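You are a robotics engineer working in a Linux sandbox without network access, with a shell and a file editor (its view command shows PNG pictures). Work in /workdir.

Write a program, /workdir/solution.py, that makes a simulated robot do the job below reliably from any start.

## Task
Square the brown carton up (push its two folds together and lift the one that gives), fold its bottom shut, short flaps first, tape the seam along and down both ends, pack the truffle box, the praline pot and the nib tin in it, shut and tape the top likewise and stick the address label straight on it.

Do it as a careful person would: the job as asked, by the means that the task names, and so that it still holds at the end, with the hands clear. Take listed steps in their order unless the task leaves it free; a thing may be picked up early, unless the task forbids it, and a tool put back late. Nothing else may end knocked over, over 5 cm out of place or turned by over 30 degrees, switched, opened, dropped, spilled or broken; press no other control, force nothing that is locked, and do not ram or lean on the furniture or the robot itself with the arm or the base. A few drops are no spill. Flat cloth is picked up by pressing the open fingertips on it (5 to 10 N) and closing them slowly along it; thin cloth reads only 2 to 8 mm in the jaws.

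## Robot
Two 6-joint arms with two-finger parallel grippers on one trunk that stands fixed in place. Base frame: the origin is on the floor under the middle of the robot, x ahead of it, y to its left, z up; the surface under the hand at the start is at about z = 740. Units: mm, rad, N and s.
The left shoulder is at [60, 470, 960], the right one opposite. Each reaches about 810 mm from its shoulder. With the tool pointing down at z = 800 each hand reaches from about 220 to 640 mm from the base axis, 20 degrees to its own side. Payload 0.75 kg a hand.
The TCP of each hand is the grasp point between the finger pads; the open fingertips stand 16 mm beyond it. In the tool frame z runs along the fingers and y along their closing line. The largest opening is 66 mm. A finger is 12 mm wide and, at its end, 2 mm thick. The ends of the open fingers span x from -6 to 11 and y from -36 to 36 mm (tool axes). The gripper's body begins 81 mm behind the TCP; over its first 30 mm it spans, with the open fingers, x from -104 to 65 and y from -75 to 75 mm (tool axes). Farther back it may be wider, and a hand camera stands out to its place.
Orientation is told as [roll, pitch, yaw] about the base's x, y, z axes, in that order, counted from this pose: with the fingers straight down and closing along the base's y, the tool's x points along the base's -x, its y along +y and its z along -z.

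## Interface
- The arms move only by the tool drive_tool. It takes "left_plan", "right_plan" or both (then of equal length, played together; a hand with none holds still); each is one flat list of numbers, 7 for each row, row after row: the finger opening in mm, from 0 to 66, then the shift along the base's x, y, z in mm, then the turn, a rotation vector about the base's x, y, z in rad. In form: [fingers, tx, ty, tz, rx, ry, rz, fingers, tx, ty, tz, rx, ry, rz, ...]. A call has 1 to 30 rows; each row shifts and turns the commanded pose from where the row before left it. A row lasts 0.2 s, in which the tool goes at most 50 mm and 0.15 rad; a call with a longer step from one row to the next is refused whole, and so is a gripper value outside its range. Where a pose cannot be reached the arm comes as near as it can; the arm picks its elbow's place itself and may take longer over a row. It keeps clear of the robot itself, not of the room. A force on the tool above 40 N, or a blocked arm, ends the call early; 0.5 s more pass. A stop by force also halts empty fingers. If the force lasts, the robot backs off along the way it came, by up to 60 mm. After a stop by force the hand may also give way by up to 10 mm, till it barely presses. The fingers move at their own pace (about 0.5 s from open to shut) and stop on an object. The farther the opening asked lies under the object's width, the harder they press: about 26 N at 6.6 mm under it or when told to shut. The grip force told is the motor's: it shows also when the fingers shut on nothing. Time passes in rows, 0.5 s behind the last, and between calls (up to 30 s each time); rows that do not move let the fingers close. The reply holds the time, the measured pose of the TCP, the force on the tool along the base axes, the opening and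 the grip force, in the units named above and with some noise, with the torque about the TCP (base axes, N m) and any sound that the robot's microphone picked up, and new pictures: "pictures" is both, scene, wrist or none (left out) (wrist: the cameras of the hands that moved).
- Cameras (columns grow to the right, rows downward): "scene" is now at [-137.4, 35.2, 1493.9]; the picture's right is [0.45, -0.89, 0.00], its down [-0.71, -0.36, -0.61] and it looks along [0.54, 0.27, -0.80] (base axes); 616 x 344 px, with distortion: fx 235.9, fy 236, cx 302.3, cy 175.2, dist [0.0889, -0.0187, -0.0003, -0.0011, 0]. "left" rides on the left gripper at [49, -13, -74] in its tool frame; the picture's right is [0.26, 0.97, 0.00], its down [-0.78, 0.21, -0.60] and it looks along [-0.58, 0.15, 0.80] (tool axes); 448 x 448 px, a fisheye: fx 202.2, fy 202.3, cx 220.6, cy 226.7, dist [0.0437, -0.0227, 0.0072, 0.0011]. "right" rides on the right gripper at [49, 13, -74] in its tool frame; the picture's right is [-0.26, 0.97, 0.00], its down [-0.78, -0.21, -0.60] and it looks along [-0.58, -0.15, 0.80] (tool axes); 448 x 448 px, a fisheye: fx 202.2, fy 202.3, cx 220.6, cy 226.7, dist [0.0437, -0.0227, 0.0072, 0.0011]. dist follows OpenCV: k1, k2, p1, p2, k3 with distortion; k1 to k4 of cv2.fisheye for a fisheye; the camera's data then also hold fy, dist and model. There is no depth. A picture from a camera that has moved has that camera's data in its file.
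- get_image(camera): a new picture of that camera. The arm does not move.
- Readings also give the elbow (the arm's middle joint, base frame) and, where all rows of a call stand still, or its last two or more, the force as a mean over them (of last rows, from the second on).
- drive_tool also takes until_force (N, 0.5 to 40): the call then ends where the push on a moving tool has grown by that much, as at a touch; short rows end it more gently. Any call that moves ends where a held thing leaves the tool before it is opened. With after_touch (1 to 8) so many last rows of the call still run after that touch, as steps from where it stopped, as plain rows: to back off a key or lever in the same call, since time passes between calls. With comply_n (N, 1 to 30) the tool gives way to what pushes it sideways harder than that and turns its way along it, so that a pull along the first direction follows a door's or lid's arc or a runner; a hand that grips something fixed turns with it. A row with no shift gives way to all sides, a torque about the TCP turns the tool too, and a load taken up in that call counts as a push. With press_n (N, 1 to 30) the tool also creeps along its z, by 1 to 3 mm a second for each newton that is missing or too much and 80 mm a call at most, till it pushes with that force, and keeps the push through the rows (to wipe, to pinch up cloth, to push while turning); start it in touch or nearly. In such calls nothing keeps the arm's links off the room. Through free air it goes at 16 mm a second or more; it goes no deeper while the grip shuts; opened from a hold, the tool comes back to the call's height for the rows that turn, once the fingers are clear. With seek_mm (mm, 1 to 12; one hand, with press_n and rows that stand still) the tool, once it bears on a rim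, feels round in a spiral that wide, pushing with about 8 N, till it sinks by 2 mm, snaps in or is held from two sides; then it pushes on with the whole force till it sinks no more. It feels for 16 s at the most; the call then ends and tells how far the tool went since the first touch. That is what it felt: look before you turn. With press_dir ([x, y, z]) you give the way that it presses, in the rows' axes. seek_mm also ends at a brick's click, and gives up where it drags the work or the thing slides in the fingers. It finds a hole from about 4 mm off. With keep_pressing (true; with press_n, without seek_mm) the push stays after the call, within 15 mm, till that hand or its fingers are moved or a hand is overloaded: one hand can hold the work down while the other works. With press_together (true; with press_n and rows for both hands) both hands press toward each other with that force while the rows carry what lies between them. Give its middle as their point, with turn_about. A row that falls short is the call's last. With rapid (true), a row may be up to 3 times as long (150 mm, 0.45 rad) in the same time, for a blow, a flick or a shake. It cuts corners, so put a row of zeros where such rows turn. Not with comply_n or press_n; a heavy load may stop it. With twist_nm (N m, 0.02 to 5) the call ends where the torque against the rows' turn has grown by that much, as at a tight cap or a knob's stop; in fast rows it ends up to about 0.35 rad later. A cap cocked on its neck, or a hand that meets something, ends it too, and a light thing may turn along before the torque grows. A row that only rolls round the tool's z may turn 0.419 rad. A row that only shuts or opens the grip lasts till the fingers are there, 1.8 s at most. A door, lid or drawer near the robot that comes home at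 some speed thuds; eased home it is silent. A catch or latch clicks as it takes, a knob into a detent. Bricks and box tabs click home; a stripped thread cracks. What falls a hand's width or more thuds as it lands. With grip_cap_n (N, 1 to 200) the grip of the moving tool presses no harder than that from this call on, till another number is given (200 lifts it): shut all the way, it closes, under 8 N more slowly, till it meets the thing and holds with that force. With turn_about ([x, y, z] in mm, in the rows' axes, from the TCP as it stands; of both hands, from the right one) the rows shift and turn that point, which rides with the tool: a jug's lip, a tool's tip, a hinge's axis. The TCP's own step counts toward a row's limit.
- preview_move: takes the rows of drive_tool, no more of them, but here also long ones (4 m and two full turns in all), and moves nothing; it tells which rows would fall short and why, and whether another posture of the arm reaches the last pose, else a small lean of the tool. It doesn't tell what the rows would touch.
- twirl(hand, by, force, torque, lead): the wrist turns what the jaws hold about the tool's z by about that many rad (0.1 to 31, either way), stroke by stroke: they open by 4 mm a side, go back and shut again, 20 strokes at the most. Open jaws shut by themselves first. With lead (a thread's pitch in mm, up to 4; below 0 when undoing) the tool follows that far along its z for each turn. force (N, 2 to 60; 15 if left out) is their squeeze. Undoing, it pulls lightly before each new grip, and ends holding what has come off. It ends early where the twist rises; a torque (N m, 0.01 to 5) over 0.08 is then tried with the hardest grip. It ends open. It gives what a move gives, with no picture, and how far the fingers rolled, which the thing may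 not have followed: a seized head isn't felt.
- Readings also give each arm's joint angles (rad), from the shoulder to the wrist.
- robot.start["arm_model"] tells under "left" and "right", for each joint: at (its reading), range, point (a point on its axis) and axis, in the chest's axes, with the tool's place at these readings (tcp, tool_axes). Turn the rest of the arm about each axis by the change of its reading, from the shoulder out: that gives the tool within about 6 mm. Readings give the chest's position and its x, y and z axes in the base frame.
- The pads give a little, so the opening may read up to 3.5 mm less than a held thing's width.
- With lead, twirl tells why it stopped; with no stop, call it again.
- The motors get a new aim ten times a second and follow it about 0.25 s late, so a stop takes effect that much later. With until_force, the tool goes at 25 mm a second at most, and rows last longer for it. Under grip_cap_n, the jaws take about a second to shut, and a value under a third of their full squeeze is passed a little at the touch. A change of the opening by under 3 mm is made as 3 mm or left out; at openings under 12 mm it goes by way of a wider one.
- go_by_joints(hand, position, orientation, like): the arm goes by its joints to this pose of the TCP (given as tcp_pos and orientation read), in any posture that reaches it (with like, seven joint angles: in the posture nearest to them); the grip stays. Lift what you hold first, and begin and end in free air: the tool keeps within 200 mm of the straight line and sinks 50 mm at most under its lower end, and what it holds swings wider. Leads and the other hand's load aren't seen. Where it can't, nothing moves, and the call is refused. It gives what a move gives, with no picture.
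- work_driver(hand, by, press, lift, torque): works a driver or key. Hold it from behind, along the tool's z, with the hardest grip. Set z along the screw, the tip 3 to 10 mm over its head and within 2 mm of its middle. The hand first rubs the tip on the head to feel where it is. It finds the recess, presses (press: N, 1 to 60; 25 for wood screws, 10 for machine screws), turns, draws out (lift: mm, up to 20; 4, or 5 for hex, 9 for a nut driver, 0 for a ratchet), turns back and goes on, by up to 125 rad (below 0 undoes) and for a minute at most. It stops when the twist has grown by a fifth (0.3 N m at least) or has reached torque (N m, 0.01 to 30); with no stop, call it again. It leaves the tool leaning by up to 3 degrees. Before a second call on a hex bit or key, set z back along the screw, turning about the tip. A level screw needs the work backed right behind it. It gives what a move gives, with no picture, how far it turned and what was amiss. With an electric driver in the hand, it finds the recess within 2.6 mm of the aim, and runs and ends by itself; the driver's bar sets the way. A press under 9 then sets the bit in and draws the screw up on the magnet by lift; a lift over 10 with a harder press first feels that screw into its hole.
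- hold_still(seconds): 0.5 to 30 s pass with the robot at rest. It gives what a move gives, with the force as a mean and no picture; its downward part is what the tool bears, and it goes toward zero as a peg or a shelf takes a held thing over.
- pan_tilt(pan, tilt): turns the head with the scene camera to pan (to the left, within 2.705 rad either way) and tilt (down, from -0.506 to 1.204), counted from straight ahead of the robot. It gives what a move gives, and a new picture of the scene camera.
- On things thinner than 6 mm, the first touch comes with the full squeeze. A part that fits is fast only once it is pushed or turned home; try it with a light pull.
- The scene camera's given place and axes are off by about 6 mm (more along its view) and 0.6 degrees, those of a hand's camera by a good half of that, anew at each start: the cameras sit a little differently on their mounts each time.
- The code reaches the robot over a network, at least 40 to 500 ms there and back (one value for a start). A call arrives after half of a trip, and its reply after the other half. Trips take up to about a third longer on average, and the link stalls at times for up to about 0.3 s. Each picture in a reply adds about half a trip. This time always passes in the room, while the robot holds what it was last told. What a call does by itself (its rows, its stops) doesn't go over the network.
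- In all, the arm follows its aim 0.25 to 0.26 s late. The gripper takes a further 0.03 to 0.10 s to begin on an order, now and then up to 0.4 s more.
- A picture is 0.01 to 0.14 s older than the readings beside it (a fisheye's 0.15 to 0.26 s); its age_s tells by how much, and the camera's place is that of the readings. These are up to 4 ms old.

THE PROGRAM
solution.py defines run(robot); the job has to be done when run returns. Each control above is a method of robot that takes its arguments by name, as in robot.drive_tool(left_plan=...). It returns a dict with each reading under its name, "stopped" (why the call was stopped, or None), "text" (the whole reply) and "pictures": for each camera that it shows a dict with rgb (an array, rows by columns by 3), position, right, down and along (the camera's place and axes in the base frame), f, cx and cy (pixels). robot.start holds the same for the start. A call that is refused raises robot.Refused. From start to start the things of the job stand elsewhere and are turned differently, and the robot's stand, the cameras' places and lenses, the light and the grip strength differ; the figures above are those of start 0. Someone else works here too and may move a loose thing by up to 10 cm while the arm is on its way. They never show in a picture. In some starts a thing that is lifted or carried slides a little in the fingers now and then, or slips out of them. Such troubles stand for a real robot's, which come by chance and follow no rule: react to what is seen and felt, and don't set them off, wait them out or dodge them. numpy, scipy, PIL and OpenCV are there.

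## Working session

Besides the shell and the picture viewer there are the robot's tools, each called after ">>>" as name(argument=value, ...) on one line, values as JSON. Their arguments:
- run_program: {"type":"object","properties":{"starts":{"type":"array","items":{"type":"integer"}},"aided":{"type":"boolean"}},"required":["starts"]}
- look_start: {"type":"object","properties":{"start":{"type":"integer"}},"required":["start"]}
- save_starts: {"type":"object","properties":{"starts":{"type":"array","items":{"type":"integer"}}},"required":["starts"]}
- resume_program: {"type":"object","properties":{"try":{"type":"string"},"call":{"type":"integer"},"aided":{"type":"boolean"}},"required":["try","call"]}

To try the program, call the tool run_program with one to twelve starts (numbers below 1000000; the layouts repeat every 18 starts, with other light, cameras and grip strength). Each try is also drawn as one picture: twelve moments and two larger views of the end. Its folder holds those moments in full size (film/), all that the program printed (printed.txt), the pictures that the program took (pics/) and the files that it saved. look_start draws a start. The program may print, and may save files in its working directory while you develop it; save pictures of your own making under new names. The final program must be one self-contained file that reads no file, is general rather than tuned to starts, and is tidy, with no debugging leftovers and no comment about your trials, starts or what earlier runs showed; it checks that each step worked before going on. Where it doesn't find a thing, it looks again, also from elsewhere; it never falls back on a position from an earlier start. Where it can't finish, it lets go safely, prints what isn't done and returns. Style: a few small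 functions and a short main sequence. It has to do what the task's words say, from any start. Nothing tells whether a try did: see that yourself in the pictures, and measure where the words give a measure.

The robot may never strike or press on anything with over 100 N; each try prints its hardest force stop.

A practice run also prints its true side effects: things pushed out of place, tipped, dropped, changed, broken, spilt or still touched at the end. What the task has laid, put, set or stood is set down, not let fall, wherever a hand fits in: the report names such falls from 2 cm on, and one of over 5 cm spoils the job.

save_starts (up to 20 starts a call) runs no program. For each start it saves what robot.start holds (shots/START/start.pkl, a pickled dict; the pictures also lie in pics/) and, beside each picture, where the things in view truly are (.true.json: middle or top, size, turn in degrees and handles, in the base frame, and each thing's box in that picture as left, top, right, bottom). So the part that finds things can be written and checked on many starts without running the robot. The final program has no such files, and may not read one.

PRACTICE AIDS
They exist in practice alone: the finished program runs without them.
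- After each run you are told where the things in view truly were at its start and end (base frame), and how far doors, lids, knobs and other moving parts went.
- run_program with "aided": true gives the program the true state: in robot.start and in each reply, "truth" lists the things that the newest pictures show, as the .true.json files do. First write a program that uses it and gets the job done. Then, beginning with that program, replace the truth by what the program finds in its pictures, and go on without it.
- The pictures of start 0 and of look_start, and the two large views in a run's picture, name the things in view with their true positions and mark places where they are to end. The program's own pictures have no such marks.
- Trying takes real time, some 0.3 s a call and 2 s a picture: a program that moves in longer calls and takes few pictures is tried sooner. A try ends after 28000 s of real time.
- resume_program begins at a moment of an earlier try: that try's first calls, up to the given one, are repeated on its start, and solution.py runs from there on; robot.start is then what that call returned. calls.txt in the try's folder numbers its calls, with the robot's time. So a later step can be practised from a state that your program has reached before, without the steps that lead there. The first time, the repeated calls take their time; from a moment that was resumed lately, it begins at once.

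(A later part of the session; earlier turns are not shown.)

```bash
cd /workdir; wc -l fin/*.py; ls runs | tail -8; tail -30 solution.py
```

```text
  163 fin/1_kin.py
  181 fin/2_shapes.py
  193 fin/3_vision.py
  250 fin/4_motion.py
  170 fin/5_setup.py
  294 fin/6_close.py
   85 fin/7_pack.py
   74 fin/8_label.py
   65 fin/9_main.py
 1475 total
078_start5
078_start8
079_start1
079_start10
079_start12
079_start15
079_start17
079_start5
    return q
if 'is_taped' in globals():
    def is_taped(view,carton,spots,f=is_taped):
        m=np.array(spots);m=grid(m[:1,0],range(-5,-70,-5)) if m[0,1] else grid(range(-105,106,15),[0])
        rgb=sample(view.rgb,view.project(np.array([[carton.top(a,far,up) for far in(0,-42,42)] for a,up in m])));w=np.log(rgb[...,0]/rgb[...,2])
        say('    tape',view.name,I(100*(w[:,0]-w[:,1:].min(1))));return f(view,carton,spots)
run0=run;cell0=Cell.__init__
def init(c,robot):
    cell0(c,robot);robot.cell=c
    if STATE: restore(c,zlib.decompress(base64.b64decode(STATE)))
Cell.__init__=init
def spied(i,step):
    def go(cell):
        if not any(e.get('step')==i for e in LOG): pickle.dump((SPY.n,snapshot(cell)),open('state%d.pkl'%i,'wb'))
        LOG.append({'step':i});say('== step',i,STEPS0[i][0],'call',SPY.n,'cpu %.0f'%time.process_time())
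        try: step(cell)
        except Exception: say(''.join(traceback.format_exc().splitlines(True)[-7:]));raise
    return go
STEPS0=list(STEPS);STEPS[:]=[(n,spied(i,f)) for i,(n,f) in enumerate(STEPS0)][FIRST:LAST+1]
def run(robot):
    global SPY
    SPY=Spy(robot)
    try:
        run0(SPY)
        if LAST+1<len(STEPS0): pickle.dump((SPY.n,snapshot(SPY.cell)),open('state%d.pkl'%(LAST+1),'wb'))
    except Exception: say('ABORT',traceback.format_exc()[-300:]);print('abort')
    say('== end call',SPY.n,'cpu %.0f'%time.process_time())
    for e in LOG:
        for p in (e.get('pictures') or {}).values(): p['rgb']=cv2.imencode('.png',p['rgb'])[1].tobytes()
    pickle.dump(LOG,open('log.pkl','wb'))
```

>>> resume_program(try="079_start15", call=165, aided=true)

```text
start 15: the program ran to its end; ended at 672 s after 135 calls; force stops 0; side effects: none; picture: runs/080_start15/film.png
truly, at the start (base frame, mm): brown carton middle [430.0, -105.0, 742.0], turned -90.0 degrees; truffle box middle [485.0, 156.0, 757.0], turned 97.0 degrees; brown carton inside top [388.0, -105.0, 818.0], turned -90.0 degrees; praline pot middle [336.0, 164.0, 773.0], turned -71.0 degrees; nib tin middle [350.0, 289.0, 776.0], turned 134.0 degrees; address label middle [565.0, 150.0, 815.0], turned -90.0 degrees; brown carton left bottom flap middle [348.0, -70.0, 748.0], turned to 0.0 degrees (shut 90.0, open 0.0); brown carton front bottom flap middle [344.0, -105.0, 742.0], turned to 0.0 degrees (shut 90.0, open 0.0); brown carton left wall middle [430.0, -70.0, 748.0], turned to 2.0 degrees (shut 90.0, open 0.0); brown carton back bottom flap middle [344.0, -255.0, 751.0], turned to 0.0 degrees (shut 90.0, open 0.0); label feeder middle [591.0, 150.0, 777.0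], turned -90.0 degrees; brown carton left top flap middle [512.0, -70.0, 748.0], turned to 0.0 degrees (shut 90.0, open 0.0); brown carton back wall middle [430.0, -255.0, 751.0], turned to 178.0 degrees (shut 90.0, open 0.0); brown carton front top flap middle [516.0, -105.0, 742.0], turned to 0.0 degrees (shut 90.0, open 0.0); brown carton back top flap middle [516.0, -255.0, 751.0], turned to 0.0 degrees (shut 90.0, open 0.0)
truly, at the end (base frame, mm): brown carton middle [453.0, -121.0, 790.0], turned -55.0 degrees; truffle box middle [485.0, 156.0, 757.0], turned 97.0 degrees; praline pot middle [336.0, 164.0, 773.0], turned -71.0 degrees; nib tin middle [350.0, 289.0, 776.0], turned 134.0 degrees; address label middle [565.0, 150.0, 815.0], turned -90.0 degrees; brown carton back top flap middle [329.0, -210.0, 876.0], turned to 1.1 degrees (shut 90.0, open 0.0); brown carton right top flap middle [455.0, -257.0, 872.0], turned to 0.0 degrees (shut 90.0, open 0.0); brown carton back wall middle [328.0, -210.0, 790.0], turned to 90.6 degrees (shut 90.0, open 0.0); brown carton right wall middle [455.0, -257.0, 790.0], turned to 89.4 degrees (shut 90.0, open 0.0); red tape gun middle [456.0, -576.0, 769.0], turned 10.0 degrees; brown carton front top flap middle [453.0, -121.0, 876.0], turned to 0.7 degrees (shut 90.0, open 0.0); brown carton right bottom flap middle [432.0, -226.0, 746.0], turned to 89.9 degrees (shut 90.0, open 0.0); brown carton left top flap middle [326.0, -74.0, 872.0], turned to -0.0 degrees (shut 90.0, open 0.0); brown carton front bottom flap middle [422.0, -143.0, 742.0], turned to 90.2 degrees (shut 90.0, open 0.0)
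truly, parts that move: brown carton left bottom flap turns from 90 (shut) to 0 (open) degrees: 0 at the start, 0 to 146.3 on the way, 89.9 at the end; brown carton front bottom flap turns from 90 (shut) to 0 (open) degrees: 0 at the start, 0 to 90.3 on the way, 90.2 at the end; brown carton left wall turns from 90 (shut) to 0 (open) degrees: 2 at the start, 2 to 135 on the way, 89.4 at the end; brown carton back bottom flap turns from 90 (shut) to 0 (open) degrees: 0 at the start, -0.4 to 90.3 on the way, 90.2 at the end; brown carton left top flap turns from 90 (shut) to 0 (open) degrees: 0 at the start, 0 to 0 on the way, -0 at the end; brown carton back wall turns from 90 (shut) to 0 (open) degrees: 178 at the start, 45 to 178 on the way, 90.6 at the end; brown carton front top flap turns from 90 (shut) to 0 (open) degrees: 0 at the start, -0.7 to 4.2 on the way, 0.7 at the end; brown carton back top flap turns from 90 (shut) to 0 (open) degrees: 0 at the start, -1.8 to 1.5 on the way, 1.1 at the end
```

```bash
cd /workdir; cat fin/1_kin.py fin/2_shapes.py
```

```text
"""Sets up, packs, tapes and labels a shipping carton with two arms. Units: mm, N; angles as noted."""
from collections import namedtuple
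from contextlib import suppress
from copy import copy, deepcopy
from functools import cache

import cv2
import numpy as np
from scipy.ndimage import map_coordinates
from scipy.spatial.transform import Rotation

X, Y, Z = np.eye(3)
FLAT = X + Y
TABLE = 740.0
HANDS = {"left": -1, "right": 1}
rad, norm = np.radians, np.linalg.norm


class Trouble(Exception):
    """A step did not come out as it should."""


def require(condition, complaint):
    if not condition:
        raise Trouble(complaint)


# ---------------------------------------------------------------- geometry

def vec(*values):
    return np.array(values, float)


def unit(v):
    return v / norm(v, axis=-1, keepdims=True)


def grid(*axes):
    return np.stack(np.meshgrid(*axes, indexing="ij"), -1).reshape(-1, len(axes)).astype(float)


def turn(rotvec):
    return cv2.Rodrigues(np.array(rotvec, float))[0]


def rotvec(R):
    return Rotation.from_matrix(R).as_rotvec()


def wrap(angle, period=2 * np.pi):
    return (angle + period / 2) % period - period / 2


def level(azimuth):
    return vec(np.cos(rad(azimuth)), np.sin(rad(azimuth)), 0)


def heading(v):
    return np.degrees(np.arctan2(v[1], v[0]))


def yawed(azimuth):
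    return turn(Z * rad(azimuth))


def frame(z, y):
    return np.c_[np.cross(y, z), y, z]


DOWN = frame(-Z, Y)


def lean(azimuth, tilt, roll=0):
    """Fingers down, tipped towards an azimuth (degrees); at roll 0 they close along a level line."""
    return yawed(azimuth) @ turn(-Y * rad(tilt)) @ DOWN @ yawed(roll)


# ---------------------------------------------------------------- arm model

UPPER_ARM, BEND, FOREARM, HAND = 305.9, 0.1961, 300.0, 200.0
LOWEST = vec(-3.054, -1.815, 0.25, -3.054, -1.832, -3.054)
HIGHEST = vec(3.054, 1.2217, 2.9, 3.054, 2.199, 3.054)


def shoulder(hand):
    return vec(60, -470 * HANDS[hand], 960)


def chain(hand, q):
    """Points on the six joint axes and the TCP, the axes, and the tool's orientation."""
    side = HANDS[hand]
    waist = turn(Z * side * q[0])
    forearm = waist @ turn(Y * (q[1] + q[2]))
    rolled = forearm @ turn(Z * side * q[3])
    R = rolled @ turn(Y * q[4]) @ turn(Z * side * q[5])
    base = shoulder(hand)
    elbow = base + waist @ turn(Y * (q[1] + BEND))[:, 2] * UPPER_ARM
    wrist = elbow + forearm[:, 2] * FOREARM
    axes = [Z * side, waist[:, 1], waist[:, 1], forearm[:, 2] * side, rolled[:, 1], R[:, 2] * side]
    return np.array([base, base, elbow, elbow, wrist, wrist, wrist + R[:, 2] * HAND]), np.array(axes), R


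def forward(hand, q):
    points, _, R = chain(hand, q)
    return points[-1], R


def inverse(hand, p, R, near=None):
    """Joint angles for a pose: the wrist posture nearest to `near`, else the one bent forwards."""
    side, reach = HANDS[hand], p - R[:, 2] * HAND - shoulder(hand)
    waist, d = np.arctan2(reach[1], reach[0]), np.clip(norm(reach), 20, UPPER_ARM + FOREARM - 0.01)
    lift = np.arccos(reach[2] / norm(reach)) - np.arccos((UPPER_ARM ** 2 + d * d - FOREARM ** 2) / (2 * UPPER_ARM * d)) - BEND
    elbow = np.pi - np.arccos((UPPER_ARM ** 2 + FOREARM ** 2 - d * d) / (2 * UPPER_ARM * FOREARM)) + BEND
    M = (turn(Z * waist) @ turn(Y * (lift + elbow))).T @ R
    q = vec(side * waist, lift, elbow, side * np.arctan2(M[1, 2], M[0, 2]), np.arccos(np.clip(M[2, 2], -1, 1)),
            side * np.arctan2(M[2, 1], -M[2, 0]))
    if near is None:
        return q
    flipped = q * vec(1, 1, 1, 1, -1, 1) + vec(0, 0, 0, np.pi, 0, np.pi)
    return min((near + wrap(option - near) for option in (q, flipped)), key=lambda option: abs(option - near).sum())


def margin(q):
    return np.minimum(q - LOWEST, HIGHEST - q).min()


def torques(hand, q, force, point):
    """Joint torques (N m) of a force at a point given in the tool's axes."""
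    points, axes, R = chain(hand, q)
    return (np.cross(axes, points[-1] + R @ point - points[:-1]) @ force) / 1000


def sag(q):
    """How far each joint's reading comes to rest from its command under the arm's own weight."""
    upper, fore = np.sin(q[1] + BEND), np.sin(q[1] + q[2])
    hand = np.sin(q[4]) * np.cos(q[3]) * np.cos(q[1] + q[2]) + np.cos(q[4]) * fore
    return vec(0, upper + 17.5 * fore + 1.2 * hand, 10.2 * fore + 10 * hand, -9 * np.sin(q[4]) * np.sin(q[3]) * fore, 0, 0) / 1000


# A calibration holds the camera's turn and shift on its mount, the joints' offsets, and the shoulder's shift and tilt.
CAMERA_SPREAD = vec(*[0.008] * 3, *[4] * 3, *[0] * 11)
ARM_SPREAD = vec(*[0.005] * 3, *[2.5] * 3, 0.02, 0.01, 0.01, 0.05, 0.05, 0.05, 5, 5, 3, 0.005, 0.005)


def true_pose(hand, q, calibration):
    (p, R), tilt = forward(hand, q + calibration[6:12]), turn([*calibration[15:], 0])
    return shoulder(hand) + calibration[12:15] + tilt @ (p - shoulder(hand)), tilt @ R


def joints_for(hand, p, R, calibration, near=None):
    tilt, offsets = turn([*calibration[15:], 0]), calibration[6:12]
    p = shoulder(hand) + (p - shoulder(hand) - calibration[12:15]) @ tilt
    return inverse(hand, p, tilt.T @ R, None if near is None else near + offsets) - offsets


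def tool_pose(reply, hand):
    return vec(*reply[hand + "_tcp_pos"]), Rotation.from_euler("xyz", reply[hand + "_orientation"]).as_matrix() @ DOWN


def joint_reading(reply, hand):
    return inverse(hand, *tool_pose(reply, hand), np.delete(vec(*reply[hand + "_joint angles"]), 2))


# ---------------------------------------------------------------- the things, as sets of convex solids

CORNERS = grid((-1, 1), (-1, 1), (-1, 1))
WALLS = ("left", "right", "near", "far")
LOWER, UPPER = -1, 1


def block(middle, *halves):
    return middle + CORNERS @ np.array(halves, float)


def ring(middle, radius):
    return middle + np.array([level(azimuth) for azimuth in range(0, 360, 15)]) * radius


def drum(middle, radius, half_height):
    return np.vstack([ring(middle + Z * z, radius) for z in (-half_height, half_height)])


OUTWARDS = np.vstack([ring(0 * Z, 1), Z])


class Thing:
    """A rigid thing at `place` (x, y, yaw). It is found by its patches of colour, then by the outline of its parts."""
    plausible = True

    def __init__(self, name, colour, patches, yaws, parts, other_parts=()):
        self.name, self.colour, self.patches, self.yaws = name, colour, patches, yaws
        self.parts, self.bulk = parts, [*parts, *other_parts]
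        self.size, self.round = self.bulk[-1].max(0), len(yaws) == 1
        self.place, self.spread = np.zeros(3), vec(15, 15, 0 if self.round else 10)

    def at(self, points):
        return points @ yawed(self.place[2]).T + vec(*self.place[:2], TABLE)

    def solids(self):
        return [self.at(part) for part in self.parts]


def distance(thing, points):
    """How near any of the points comes to a thing, from the side or from above."""
    reach = (points - vec(*thing.place[:2], TABLE)) @ yawed(thing.place[2]) @ OUTWARDS.T
    return min((reach - (part @ OUTWARDS.T).max(0)).max(1).min() for part in thing.bulk)


def truffle_box():
    patches = {"red": grid(range(-60, 61, 15), (-18, 0, 18), (10, 34))}
    return Thing("truffle box", "red", patches, range(-90, 90, 15), [block(Z * 17, X * 65, Y * 22.5, Z * 17)])


def praline_pot():
    patches = {"gold": ring(Z * 67, 17), "amber": ring(Z * 25, 17)}
    return Thing("praline pot", "gold", patches, [0], [drum(Z * 63, 24.8, 4)], [drum(Z * 33.5, 27, 33.5)])


def nib_tin():
    patches = {"teal": np.vstack([ring(Z * z, 27)[8:17] for z in (6, 30, 54)])}
    return Thing("nib tin", None, patches, [0], [np.vstack([ring(0 * Z, 26), drum(Z * 66.5, 27, 5.5)])])


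def address_label(height=75):
    border = np.vstack([grid(range(-20, 81, 20), (-49, 49), [height]), grid([72], range(-40, 41, 20), [height])])
    patches = {"white": grid(range(-45, 46, 15), (-31, 31), [height]), "dark": border}
    sheet, feeder = block(Z * height, X * 57, Y * 38, Z * 0.2), block(vec(27, 0, 37), X * 60, Y * 60, Z * 37)
    return Thing("address label", "white", patches, range(-60, 61, 10), [sheet], [feeder])


GUN_ROLL, GUN_ROLLER, GUN_GRIP = vec(35, 7.5, 29), vec(141.5, -51, 29), vec(-41, -17, 25)


def tape_gun():
    patches = {"red": np.vstack([grid(range(-145, -30, 10), [-17], [40]), ring(GUN_ROLL + Z * 27, 22)[::2]]),
               "orange": ring(GUN_ROLL + Z * 24, 47)}
    parts = [drum(GUN_ROLL, 55, 24), block(vec(-90, -17, 29), X * 63.5, Y * 11, Z * 16)]
    return Thing("tape gun", "amber", patches, range(-60, 61, 6), parts, [block(vec(110, -30, 29), X * 45, Y * 35, Z * 29)])


class Carton:
    """`place` is x, y, yaw and the corners' angle. While it lies, its near wall is the roof and its lower end faces the robot."""
    name, colour = "carton", "card"

    def __init__(self):
        self.place, self.spread, self.standing = vec(0, 0, 0, 2), vec(15, 15, 5, 0), False
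        self.flaps = {(wall, end): np.zeros(1) for wall in WALLS for end in (LOWER, UPPER)}

    @property
    def pose(self):
        x, y, yaw, corner = self.place
        along = level(yaw)
        if not self.standing:
            return vec(x, y, TABLE + 4 + 75 * np.sin(rad(corner))), np.c_[along, Z, np.cross(along, Z)]
        return vec(x, y, TABLE + (50 if self.flaps["far", LOWER] > 45 else 124)), yawed(yaw)

    @property
    def yaws(self):
        return range(60, 200, 5) if self.standing else range(50, 141, 5)

    @property
    def plausible(self):
        return not self.standing or abs(self.place[3] - 90) < 16

    @property
    def rim(self):
        """The height above which a hand passes over the open flaps."""
        return self.pose[0][2] + 148

    @property
    def bulk(self):
        height = self.top()[2] - TABLE + 74 * (self.flaps["far", UPPER][0] < 70)
        return [block(Z * height / 2, X * 114, Y * 79, Z * height / 2)]

    def top(self, along=0, far=0, up=0):
        """A point counted from the middle of the shut top; the seam runs towards the left wall."""
        p, R = self.pose
        return p + R @ vec(along, -far, 50 + up)

    def fold(self, walls, angle):
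        for wall in walls:
            self.flaps[wall, UPPER][0] = angle

    def wall(self, name):
        """Middle, outward normal, direction of the flaps' creases and half length."""
        p, R = self.pose
        across = R @ level(180 - self.place[3])
        sign = 1 if name in ("left", "near") else -1
        if name in HANDS:
            out = np.cross(across, R[:, 2]) * sign
            return p + R[:, 0] * 110 * sign + out * 2, out, across, 75
        return p + (across * 75 + R[:, 1] * 2) * sign, R[:, 1] * sign, R[:, 0], 110

    def flap(self, name, angle, end=UPPER):
        """A flap's pivot, and its direction and outward normal when it is folded by `angle` degrees."""
        middle, out, _, _ = self.wall(name)
        axis, cos, sin = self.pose[1][:, 2] * end, np.cos(rad(angle)), np.sin(rad(angle))
        return middle + axis * (44 if name in HANDS else 48), axis * cos - out * sin, axis * sin + out * cos

    def solids(self):
        solids = []
        for name in WALLS:
            middle, out, crease, half = self.wall(name)
            solids.append(block(middle, crease * (half + 1), out * 1.5, np.cross(out, crease) * 47.5))
            for end in (LOWER, UPPER):
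                pivot, span, normal = self.flap(name, self.flaps[name, end][0], end)
                solids.append(block(pivot + span * 38, crease * (half - 2.4), span * 38, normal * 1.5))
        return solids

    @property
    def patches(self):
        points = np.vstack([solid[[0, 3, 4, 7]] * 0.9 + solid.mean(0) * 0.1 for solid in self.solids()])
        return {"card": (points - vec(*self.place[:2], TABLE)) @ yawed(self.place[2])}


class Held:
    """A thing in a hand. In the thing's axes the TCP is at `grip` and the tool's axes are R; `slip` is what has changed since."""

    def __init__(self, arm, thing, grip, R, opening):
        self.arm, self.thing, self.grip, self.R, self.opening = arm, thing, grip, R, opening
        self.colour, self.parts = thing.colour, thing.parts
        self.slip, self.spread, self.slack = np.zeros(6), vec(0.015, 0.08, 0.06, 5, 1, 4), vec(0.1, 0.1, 0.1, 8, 8, 8)

    def in_tool(self, points):
        return (points - self.grip - self.slip[3:]) @ turn(-self.slip[:3]) @ self.R

    def at(self, points):
        return self.arm.pose.p + self.in_tool(points) @ self.arm.pose.R.T

    def solids(self):
        return [self.at(part) for part in self.parts]

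    def aim(self, point, spot, R):
        """The hand's pose that brings a point of the thing to a spot, with the thing's axes at R."""
        R = R @ turn(-self.slip[:3]) @ self.R
        return Aim(spot - R @ self.in_tool(point), R)

    def over(self, place, height=0):
        return self.aim(0 * Z, vec(*place[:2], TABLE + height), yawed(place[2]))

    def ease(self, place, things=(), heights=(0,)):
        return min(self.arm.ease(self.over(place, height)._replace(opening=self.opening), things) for height in heights)
```

```bash
cd /workdir; cat fin/3_vision.py fin/4_motion.py
```

```text
# ---------------------------------------------------------------- vision

class View:
    """A picture whose camera is placed by the current calibration."""

    def __init__(self, name, picture, reply, calibration):
        self.name, self.picture, self.calibration, self.maps = name, picture, calibration, {}
        self.mount = vec(*picture["position"]), np.c_[picture["right"], picture["down"], picture["along"]]
        if name != "scene":
            p, R = tool_pose(reply, name)
            self.q, self.mount = joint_reading(reply, name), ((self.mount[0] - p) @ R, R.T @ self.mount[1])
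        self.rgb = cv2.GaussianBlur(picture["rgb"].astype(np.float32) + 2, (0, 0), 0.6)
        self.rgb /= self.table_colour()

    @property
    def pose(self):
        p, R = self.mount[0] + self.mount[1] @ self.calibration[3:6], self.mount[1] @ turn(self.calibration[:3])
        if self.name == "scene":
            return p, R
        tcp, tool = true_pose(self.name, self.q, self.calibration)
        return tcp + tool @ p, tool @ R

    def project(self, points):
        c, (p, R) = self.picture, self.pose
        local, k = (points - p) @ R, c["dist"]
        r = norm(local[..., :2], axis=-1, keepdims=True) + 1e-9
        angle = np.arctan2(r, local[..., 2:])
        if c["model"] == "fisheye":
            t = np.minimum(angle, 1.7)
            xy = local[..., :2] / r * t * np.polyval([*k[::-1], 1], t * t)
        else:
            t = np.tan(np.minimum(angle, 1.1))
            xy = local[..., :2] / r * t
            xy = xy * (np.polyval([k[4], k[1], k[0], 1], t * t) + 2 * xy @ [[k[3]], [k[2]]]) + t * t * [k[3], k[2]]
        return xy * [c["f"], c["fy"]] + [c["cx"], c["cy"]]

    def table_colour(self):
        rgb = sample(self.rgb, self.project(grid(range(280, 760, 12), range(-600, 420, 12), [TABLE])))
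        rgb = rgb[(rgb.min(1) > 60) & (rgb.min(1) > 0.72 * rgb.max(1))]
        return np.median(rgb, 0) if len(rgb) > 30 else vec(140, 145, 148)

    def table_edge(self):
        """The x at which the table's top begins."""
        xs = np.arange(180, 400, 2.5)
        brightness = np.median(sample(self.rgb[..., 1], self.project(grid(xs, range(-60, 240, 5), [TABLE]))).reshape(len(xs), -1), 1)
        return xs[np.argmax(brightness[4:] - brightness[:-4]) + 2]

    def shows(self, colour, points):
        """How much the points look like a material, on average."""
        return sample(self.likeness(colour), self.project(points)).mean(-1)

    def likeness(self, colour):
        """How much each pixel looks like a material, from 0 to 1."""
        if colour not in self.maps:
            red, green, blue = np.moveaxis(self.rgb, -1, 0)
            warm, ruddy, lit = np.log(red / blue), np.log(red / green), (green - 0.2) / 0.1
            tests = {"card": [(warm - 0.24) / 0.48, (0.7 - ruddy) / 0.3, lit], "red": [(ruddy - 0.5) / 0.9, (red - 0.3) / 0.2],
                     "amber": [(warm - 0.5) / 0.9, (red - 0.4) / 0.2], "gold": [(warm - 0.62) / 0.2, (0.36 - ruddy) / 0.1, lit],
                     "orange": [(warm - 0.7) / 0.2, (0.7 - ruddy) / 0.2, (ruddy - 0.27) / 0.1],
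                     "hub": [np.maximum(ruddy - 0.7, 2 * ruddy - warm - 0.27) / 0.5],
                     "teal": [(-ruddy - 0.14) / 0.15, (green / blue - 0.85) / 0.1, lit], "dark": [(0.6 - green) / 0.3],
                     "white": [(green - 0.9) / 1.0, (0.3 - warm) / 0.2], "steel": [(0.38 - warm) / 0.2, lit]}[colour]
            self.maps[colour] = np.clip(0.5 + np.min(tests, 0), 0, 1)
        return self.maps[colour]


def sample(image, pixels):
    flat = pixels.reshape(-1, 2)[:, ::-1].T
    layers = [map_coordinates(layer, flat, order=1, cval=1e-3) for layer in np.moveaxis(np.atleast_3d(image), -1, 0)]
    return np.stack(layers, -1).reshape(pixels.shape[:-1] + image.shape[2:])


def outline(view, solids):
    """Points on the solids' common outline, as (corner, corner, share) rows, and their outward normals in the picture."""
    eye, corners, first = view.pose[0], np.vstack(solids), 0
    cover, marks = np.zeros(np.multiply(view.rgb.shape[:2], 2), np.uint8), []
    for solid in solids:
        look = unit(solid.mean(0) - eye)
        side = unit(np.cross(look, vec(0.6, 0.8, 0.01)))
        local = (solid - eye) @ frame(look, side)
        ring = first + cv2.convexHull(np.float32(local[:, :2] / np.maximum(local[:, 2:], 1)), returnPoints=False)[:, 0]
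        rim = np.array([(a, b, share) for a, b in zip(ring, np.roll(ring, -1))
                        for count in [1 + int(norm(corners[a] - corners[b]) / 7)] for share in np.arange(count + 1) / (count + 1)])
        cv2.fillPoly(cover, [np.int32(view.project(between(corners, rim)) * 32)], 1, shift=4)
        marks.append(rim[rim[:, 2] > 0])
        first += len(solid)
    marks = np.vstack(marks)
    pixels = view.project(between(corners, marks))
    along = unit(view.project(between(corners, marks + [0, 0, 0.01])) - pixels + 1e-9)
    normals = along[:, ::-1] * [1, -1]
    free = sample(cover, (pixels + normals * 1.2) * 2) + sample(cover, (pixels + normals * 4) * 2) == 0
    return marks[free], normals[free]


def between(corners, marks):
    share = marks[:, 2:]
    return corners[marks[:, 0].astype(int)] * (1 - share) + corners[marks[:, 1].astype(int)] * share


def match(view, thing, reach):
    """Pairs outline points with the nearest edge of the thing's colour (if it has none, with the sharpest edge)."""
    solids = thing.solids()
    marks, normals = outline(view, solids)
    pixels, steps = view.project(between(np.vstack(solids), marks)), np.arange(-reach - 3, reach + 3.1, 0.5)
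    probes = pixels[:, None] + normals[:, None] * steps[:, None]
    rgb = sample(view.rgb, probes)
    clear = np.minimum(rgb[:, 13:, 1], rgb[:, :-13].max(2)) > (0.45 if thing.colour not in ("white", "hub") else 0.05)
    if thing.colour:
        like = sample(view.likeness(thing.colour), probes)
        inner, outer = like[:, 6:-7], like[:, 7:-6]
        edge = clear & (inner >= 0.5) & (outer < 0.5) & (like[:, 3:-10] > 0.6) & (like[:, 10:-3] < 0.4)
        offsets = steps[6:-7] + 0.5 * (inner - 0.5) / np.maximum(inner - outer, 1e-6)
        merit = np.where(edge, 99 - abs(offsets), 0)
    else:
        jump = abs(np.log(rgb[:, 4:-9] / rgb[:, 9:-4])).max(2)
        merit, offsets = np.where(clear & (jump > 0.05), jump, 0), steps[6:-7] + 0.25 + 0 * jump
    best = np.arange(len(marks)), merit.argmax(1)
    found = merit[best] > 0
    visible = clear[:, clear.shape[1] // 2].sum()
    return marks[found], (pixels + normals * offsets[best][:, None])[found], normals[found], visible


def adjust(views, thing, unknowns, reaches):
    """Fits (array, prior value, prior spread) unknowns in place so that the outline meets the pictures' edges.

    Returns for each view the share of the visible outline that does."""
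    slots = [(array, i, prior[i], spread[i]) for array, prior, spread in unknowns for i in np.flatnonzero(spread)]

    def misfit():
        corners = np.vstack(thing.solids())
        return np.concatenate([((view.project(between(corners, marks)) - pixels) * normals).sum(1)
                               for view, (marks, pixels, normals, _) in zip(views, matches)])

    for reach in reaches:
        matches = [match(view, thing, reach) for view in views]
        errors, slopes = misfit(), []
        for array, i, _, spread in slots:
            array[i] += spread / 1000
            slopes.append((misfit() - errors) * 1000)
            array[i] -= spread / 1000
        slopes, drift = np.array(slopes), vec(*[(array[i] - prior) / spread for array, i, prior, spread in slots])
        step = 0 * drift
        for _ in range(5):
            weighted = slopes * (1 / reach / (1 + ((errors + step @ slopes) / (reach / 4)) ** 2))
            step = -np.linalg.solve(weighted @ slopes.T + np.eye(len(slots)), weighted @ errors + drift)
        for (array, i, _, spread), change in zip(slots, step):
            array[i] += change * spread
    parts = np.split(misfit(), np.cumsum([len(found[0]) for found in matches]))
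    return vec(*[(abs(part) < 0.75 * reach).sum() / max(found[3], 8) for part, found in zip(parts, matches)])


def colour_score(view, thing, shifts=0 * Z):
    """How well a thing's patches of colour suit the picture, at its place or at each of the shifts from there."""
    spots, R = vec(*thing.place[:2], TABLE) + shifts[..., None, :], yawed(thing.place[2])
    return np.mean([view.shows(colour, spots + points @ R.T) for colour, points in thing.patches.items()], 0)


def fit(view, thing, flaps=()):
    """Fits a thing's place and the angles of the named upper flaps, and returns the share of its outline that is seen there."""
    angles = [thing.flaps[name, UPPER] for name in flaps]
    for _ in range(3):
        before = thing.place.copy()
        unknowns = [(thing.place, before, thing.spread)] + [(angle, angle.copy(), [15]) for angle in angles]
        share, = adjust([view], thing, unknowns, (8 if view.name == "scene" else 12, 5, 3, 2, 2))
        if norm((thing.place - before)[:3]) < 8:
            break
    return share * (thing.plausible and colour_score(view, thing) > 0.1)


def around(place):
    return grid(range(-130, 131, 5), range(-130, 131, 5), [0]) + place[:3] * FLAT


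def search(view, thing, spots, yaws, flaps=()):
    """Fits a thing where it was, and in case of doubt also from those spots and yaws at which its colours suit the picture."""
    starts = dict.fromkeys(deepcopy(thing) for _ in yaws)
    share = fit(view, thing, flaps)
    if share > 0.9:
        return share
    for guess, yaw in zip(starts, yaws):
        guess.place[:3] = 0, 0, yaw
        scores = colour_score(view, guess, spots)
        guess.place[:2], starts[guess] = spots[scores.argmax(), :2], scores.max()
    merits = {guess: fit(view, guess, flaps) + colour_score(view, guess) for guess in starts if starts[guess] >= 0.85 * max(starts.values())}
    best = max(merits, key=merits.get)
    if merits[best] < share + colour_score(view, thing) + 0.1:
        return share
    thing.place[:] = best.place
    for name in flaps:
        thing.fold([name], best.flaps[name, UPPER][0])
    return fit(view, thing, flaps)


# ---------------------------------------------------------------- moving the arms

STIFFNESS, FRICTION = vec(43, 265, 227, 12, 37, 10), vec(1.5, 13, 5, 3, 3, 3) / 1000
NO_PUSH = np.zeros(3)
Aim = namedtuple("Aim", "p R opening push", defaults=(None, None))


def tips(point, R, opening=None, push=None):
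    return Aim(point - 16 * R[:, 2], R, opening, push)


@cache
def hand_shape(hand, opening):
    """Points all over the fingers, the rail, the cameras and the wrist."""
    half = (66 if opening is None else opening) / 2
    fingers = [grid((2 - wide, 2 + wide), (-half - thick, -half, half, half + thick), [z])
               for z, wide, thick in ((16, 6, 2), (1, 12, 8), (-14, 19, 15), (-45, 30, 28))]
    camera = grid((36, 62), (-14, 14), (-60, -86)) + Y * 13 * HANDS[hand]
    return np.vstack([*fingers, camera, grid((-25, 25), (-75, -38, 0, 38, 75), (-72, -100)),
                      grid((-45, -75, -104), (-22, 22), (-100, -130)), grid((-25, 25), (-30, 30), (-140, -200))])


class Arm:
    """Commands a soft arm so that it truly gets to its aim, and pushes there as asked."""

    def __init__(self, cell, hand):
        self.cell, self.hand, self.calibration = cell, hand, cell.calibrations[hand]
        self.opening, self.push, self.push_point, self.holding = 66, NO_PUSH, np.zeros(3), None
        self.aim, self.drag, self.command = self.q, np.zeros(6), forward(hand, self.q - sag(self.q))
        self.bias, self.error = np.zeros(6), np.zeros(6)

    @property
    def q(self):
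        return joint_reading(self.cell.reply, self.hand)

    @property
    def width(self):
        return self.cell.reply[self.hand + "_width"]

    @property
    def pose(self):
        return Aim(*true_pose(self.hand, self.q, self.calibration))

    @property
    def goal(self):
        return Aim(*true_pose(self.hand, self.aim, self.calibration))

    def points(self, aim):
        return aim.p + hand_shape(self.hand, aim.opening) @ aim.R.T

    def ease(self, aim, things=()):
        """The room (mm, or hundredths of a radian) that a pose leaves to the things, the robot and the joints' ends."""
        q, wrist = joints_for(self.hand, aim.p, aim.R, self.calibration), aim.p - aim.R[:, 2] * HAND
        span, points = norm(wrist - shoulder(self.hand)), self.points(aim)
        return min(100 * margin(q), 100 * q[4] - 20, 600 - span, span - 170, max(wrist[0] - 205, wrist[2] - 865),
                   *[distance(thing, points) for thing in things])

    def row(self, q, opening, push, bias):
        self.drag = np.clip(self.drag + (q - self.aim) / 0.003, -1, 1)
        self.aim, self.opening, self.push, self.bias = q, opening, push, bias
        p, R = forward(self.hand, q - sag(q) + FRICTION * self.drag + torques(self.hand, q, push, self.push_point) / STIFFNESS)
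        shift, spin = p - bias[:3] - self.command[0], rotvec(turn(-bias[3:]) @ R @ self.command[1].T)
        excess = max(1, norm(shift) / 49.5, norm(spin) / 0.149)
        self.command = self.command[0] + shift / excess, turn(spin / excess) @ self.command[1]
        return [float(value) for value in (opening, *shift / excess, *spin / excess)]

    def move(self, way, **options):
        self.cell.move({self: way}, **options)

    def shift(self, offset, opening=None, push=None, **options):
        self.move(Aim(self.goal.p + offset, self.goal.R, opening, push), **options)

    def bear_down(self, force):
        self.move(self.pose._replace(push=-Z * force), trim=0)

    def grip(self, opening, hold=3, **options):
        self.shift(0 * Z, opening, hold=hold, trim=0, **options)

    def travel(self, aim, floor=950, trim=0.6):
        """Goes by the joints, with the shoulder raised so that the hand and its load pass above `floor`."""
        shape, swing = hand_shape(self.hand, 66), 0.13
        if self.holding:
            shape, swing = np.vstack([shape, self.holding.in_tool(np.vstack(self.holding.thing.bulk))]), 0.08

        def raised(q):
            p, R = true_pose(self.hand, q, self.calibration)
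            low = p[2] + (shape @ R[2]).min()
            return q if low > floor - 3 or q[1] < -1 else raised(q - np.eye(6)[1] * (floor - low) / 800)

        end = joints_for(self.hand, aim.p, aim.R, self.calibration)
        way = np.array([self.aim, *map(raised, np.linspace(self.aim, end, 2 + int(abs(end - self.aim).max() / 0.15))), end])
        spots = np.array([forward(self.hand, q)[0] for q in way])
        rows = np.r_[0, np.cumsum(np.maximum(norm(np.diff(way, axis=0), axis=1) / swing, norm(np.diff(spots, axis=0), axis=1) / 30))]
        track = np.array([np.interp(np.linspace(0, rows[-1], 2 + int(rows[-1])), rows, joint) for joint in way.T]).T
        opening = self.opening if aim.opening is None else aim.opening
        self.cell.play({self: [(q, opening, self.push) for q in track[1:]]}, hold=1, trim=trim)

    def park(self, floor=950):
        self.travel(Aim(vec(320, -430 * HANDS[self.hand], 1060), lean(0, 15)), floor, trim=0)


class Cell:
    """The robot, and what it knows of the things on its table."""

    def __init__(self, robot):
        self.robot, self.reply = robot, robot.start
        self.calibrations = {camera: np.zeros(17) for camera in (*HANDS, "scene")}
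        self.left, self.right = self.arms = [Arm(self, hand) for hand in HANDS]
        self.carton, self.gun, self.label = Carton(), tape_gun(), address_label()
        self.goods = [truffle_box(), praline_pot(), nib_tin()]
        self.edge, self.gun_aside, self.label_taken, self.random = None, 0, False, np.random.default_rng(0)

    @property
    def others(self):
        return [*self.goods, self.gun, self.label]

    def both(self, left_way, right_way, **options):
        self.move({self.left: left_way, self.right: right_way}, **options)

    def move(self, ways, step=15, swing=0.11, hold=2, trim=0.8, **options):
        """Takes arms through their aims in straight lines, by `step` mm or `swing` rad a row."""
        tracks = {arm: [(arm.aim, arm.opening, arm.push)] for arm in ways}
        for aims in zip(*[way if isinstance(way, list) else [way] for way in ways.values()]):
            starts = [true_pose(arm.hand, track[-1][0], arm.calibration) for arm, track in tracks.items()]
            legs = [(aim.p - p, rotvec(aim.R @ R.T)) for aim, (p, R) in zip(aims, starts)]
            whirl = max(abs(joints_for(arm.hand, aim.p, aim.R, arm.calibration, track[-1][0]) - track[-1][0]).max()
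                        for (arm, track), aim in zip(tracks.items(), aims))
            count = 1 + int(max(whirl / 0.12, *[max(norm(shift) / step, norm(spin) / swing) for shift, spin in legs]))
            for (arm, track), aim, (p, R), (shift, spin) in zip(tracks.items(), aims, starts, legs):
                _, opening, push = track[-1]
                for share in np.arange(1, count + 1) / count:
                    q = joints_for(arm.hand, p + shift * share, turn(spin * share) @ R, arm.calibration, track[-1][0])
                    track.append((q, opening if aim.opening is None else aim.opening,
                                  push if aim.push is None else push + (aim.push - push) * share))
        self.play({arm: track[1:] for arm, track in tracks.items()}, hold, trim, **options)

    def play(self, tracks, hold, trim, **options):
        """Sends the rows. In free air, `trim` is the share of the remaining error that the next move makes up for."""
        for arm, track in tracks.items():
            require(min(margin(q) for q, *_ in track) > 0, f"the {arm.hand} arm cannot reach its aim")
            biases = np.linspace(arm.bias, arm.bias + arm.error, len(track) + 1)[1:]
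            track[:] = [(*state, bias) for state, bias in zip(track, biases)]
            track += track[-1:] * hold
        done = 0
        while done < len(track):
            plans = {arm.hand + "_plan": sum((arm.row(*state) for state in tracks[arm][done:done + 30]), []) for arm in tracks}
            self.reply = self.robot.drive_tool(**plans, **options)
            if not self.reply["stopped"] and "out of reach" not in self.reply["text"]:
                done += 30
                continue
            for arm, track in tracks.items():
                arm.aim, arm.command, arm.bias, arm.error = arm.q, tool_pose(self.reply, arm.hand), np.zeros(6), np.zeros(6)
                track[:] = [(*state, arm.bias) for *state, _ in track]
            let_go = "left the tool" in self.reply["text"] and not any(arm.holding for arm in tracks)
            require(let_go, self.reply["stopped"] or "a pose is out of reach")
            done += np.argmin([norm(q - arm.aim) for q, *_ in track[done:done + 30]])
        for arm in tracks:
            arm.error = trim * np.r_[arm.pose.p - arm.goal.p, 0.75 * rotvec(arm.pose.R @ arm.goal.R.T)]

    def wait(self, seconds):
        self.reply = self.robot.hold_still(seconds=seconds)

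    def look(self, camera):
        return View(camera, self.robot.get_image(camera=camera)["pictures"][camera], self.reply, self.calibrations[camera])

    def find(self, thing, flaps=(), least=0.3):
        """Looks for a thing all over the table, from the head and then from each hand."""
        before = thing.place.copy()
        for camera in ("scene", *HANDS):
            if search(self.look(camera), thing, grid(range(240, 740, 8), range(-620, 440, 8), [0]), thing.yaws, flaps) > least:
                return
            thing.place[:] = before
        raise Trouble(f"the {thing.name} is not to be seen as it should be")

    def track(self, thing, camera="scene", flaps=()):
        """Measures a thing again, even if it has been shoved aside, and returns how far it has gone."""
        before = thing.place.copy()
        yaws = before[2] + np.unique(np.arange(-40, 41, 5) * (thing.spread[2] > 0))
        if search(self.look(camera), thing, around(before), yaws, flaps) < 0.5:
            thing.place[:] = before
            self.find(thing, flaps, 0.5)
        return norm((thing.place - before)[:3])


# ---------------------------------------------------------------- picking up and setting down

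def come_to(cell, aims):
    """Brings hands next to the carton, and makes sure that it is still where it was."""
    for _ in range(3):
        for arm, aim in aims().items():
            arm.travel(aim, floor=cell.carton.rim)
        if cell.track(cell.carton) < 8:
            return
    raise Trouble("the carton does not stay in its place")


def pick_up(cell, thing, choose, floor, squeeze):
    """Takes a thing by the grasp that `choose` finds, and follows it if it is moved while the hand is on its way."""
    for _ in range(4):
        held = choose()
        arm = held.arm
        arm.travel(held.over(thing.place, 75)._replace(opening=held.opening), floor)
        if cell.track(thing, arm.hand) < 10:
            arm.move(held.over(thing.place, 45))
            if cell.track(thing, arm.hand) < 10:
                break
    else:
        raise Trouble(f"the {thing.name} does not stay in its place")
    arm.move(held.over(thing.place, 28))
    arm.move(held.over(thing.place), step=5)
    arm.grip(0, hold=7, grip_cap_n=squeeze)
    require(arm.width > 15, f"the {thing.name} is not between the fingers")
    arm.holding = held
    return held


def check_hold(cell, held):
    """Sees how far a thing has swung and slid between the fingers, and returns whether that could be made out."""
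    require(held.arm.width > 15, f"the {held.thing.name} has slipped out")
    view, hinge = cell.look(held.arm.hand), np.r_[held.R[:, 1], 0, 0, 0]
    before, options = held.slip.copy(), [(0.5, held.slip.copy())]
    for swing, reaches in ((0, (8, 5, 3, 3)), *[(swing, (30, 15, 6, 3, 3)) for swing in (0, 0.2, -0.2, 0.4)]):
        held.slip[:] = before + hinge * swing
        options.append((adjust([view], held, [(held.slip, hinge * (hinge @ held.slip), held.spread)], reaches)[0], held.slip.copy()))
        if options[-1][0] > 0.75:
            break
    share, slip = max(options, key=lambda option: option[0])
    held.slip[:] = slip * (abs(slip) > held.slack).any()
    return share > 0.5


def set_down(cell, held, place, floor, hover=80, height=1, checked=True):
    arm = held.arm
    arm.travel(held.over(place, hover), floor)
    if checked:
        check_hold(cell, held)
    for above in (*range(hover - 50, 30, -50), 22, 7):
        arm.move(held.over(place, height + above), step=10 if above > 10 else 5)
    arm.move(held.over(place, height)._replace(push=NO_PUSH), step=3, trim=0)
    require(arm.width > 15, f"the {held.thing.name} has slipped out")
    arm.holding, arm.push_point, held.thing.place[:] = None, 0 * Z, place
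    arm.grip(held.opening, grip_cap_n=200)
    arm.shift(Z * hover, step=12)


def put_back(cell, held, floor, aside=0, checked=True):
    places = held.thing.place + grid([0], [aside], (0, -5, 5, -10, 10, -15, 15))
    set_down(cell, held, max(places, key=lambda place: min(10, held.ease(place, (), (0, 40, 80)))), floor, checked=checked)
```

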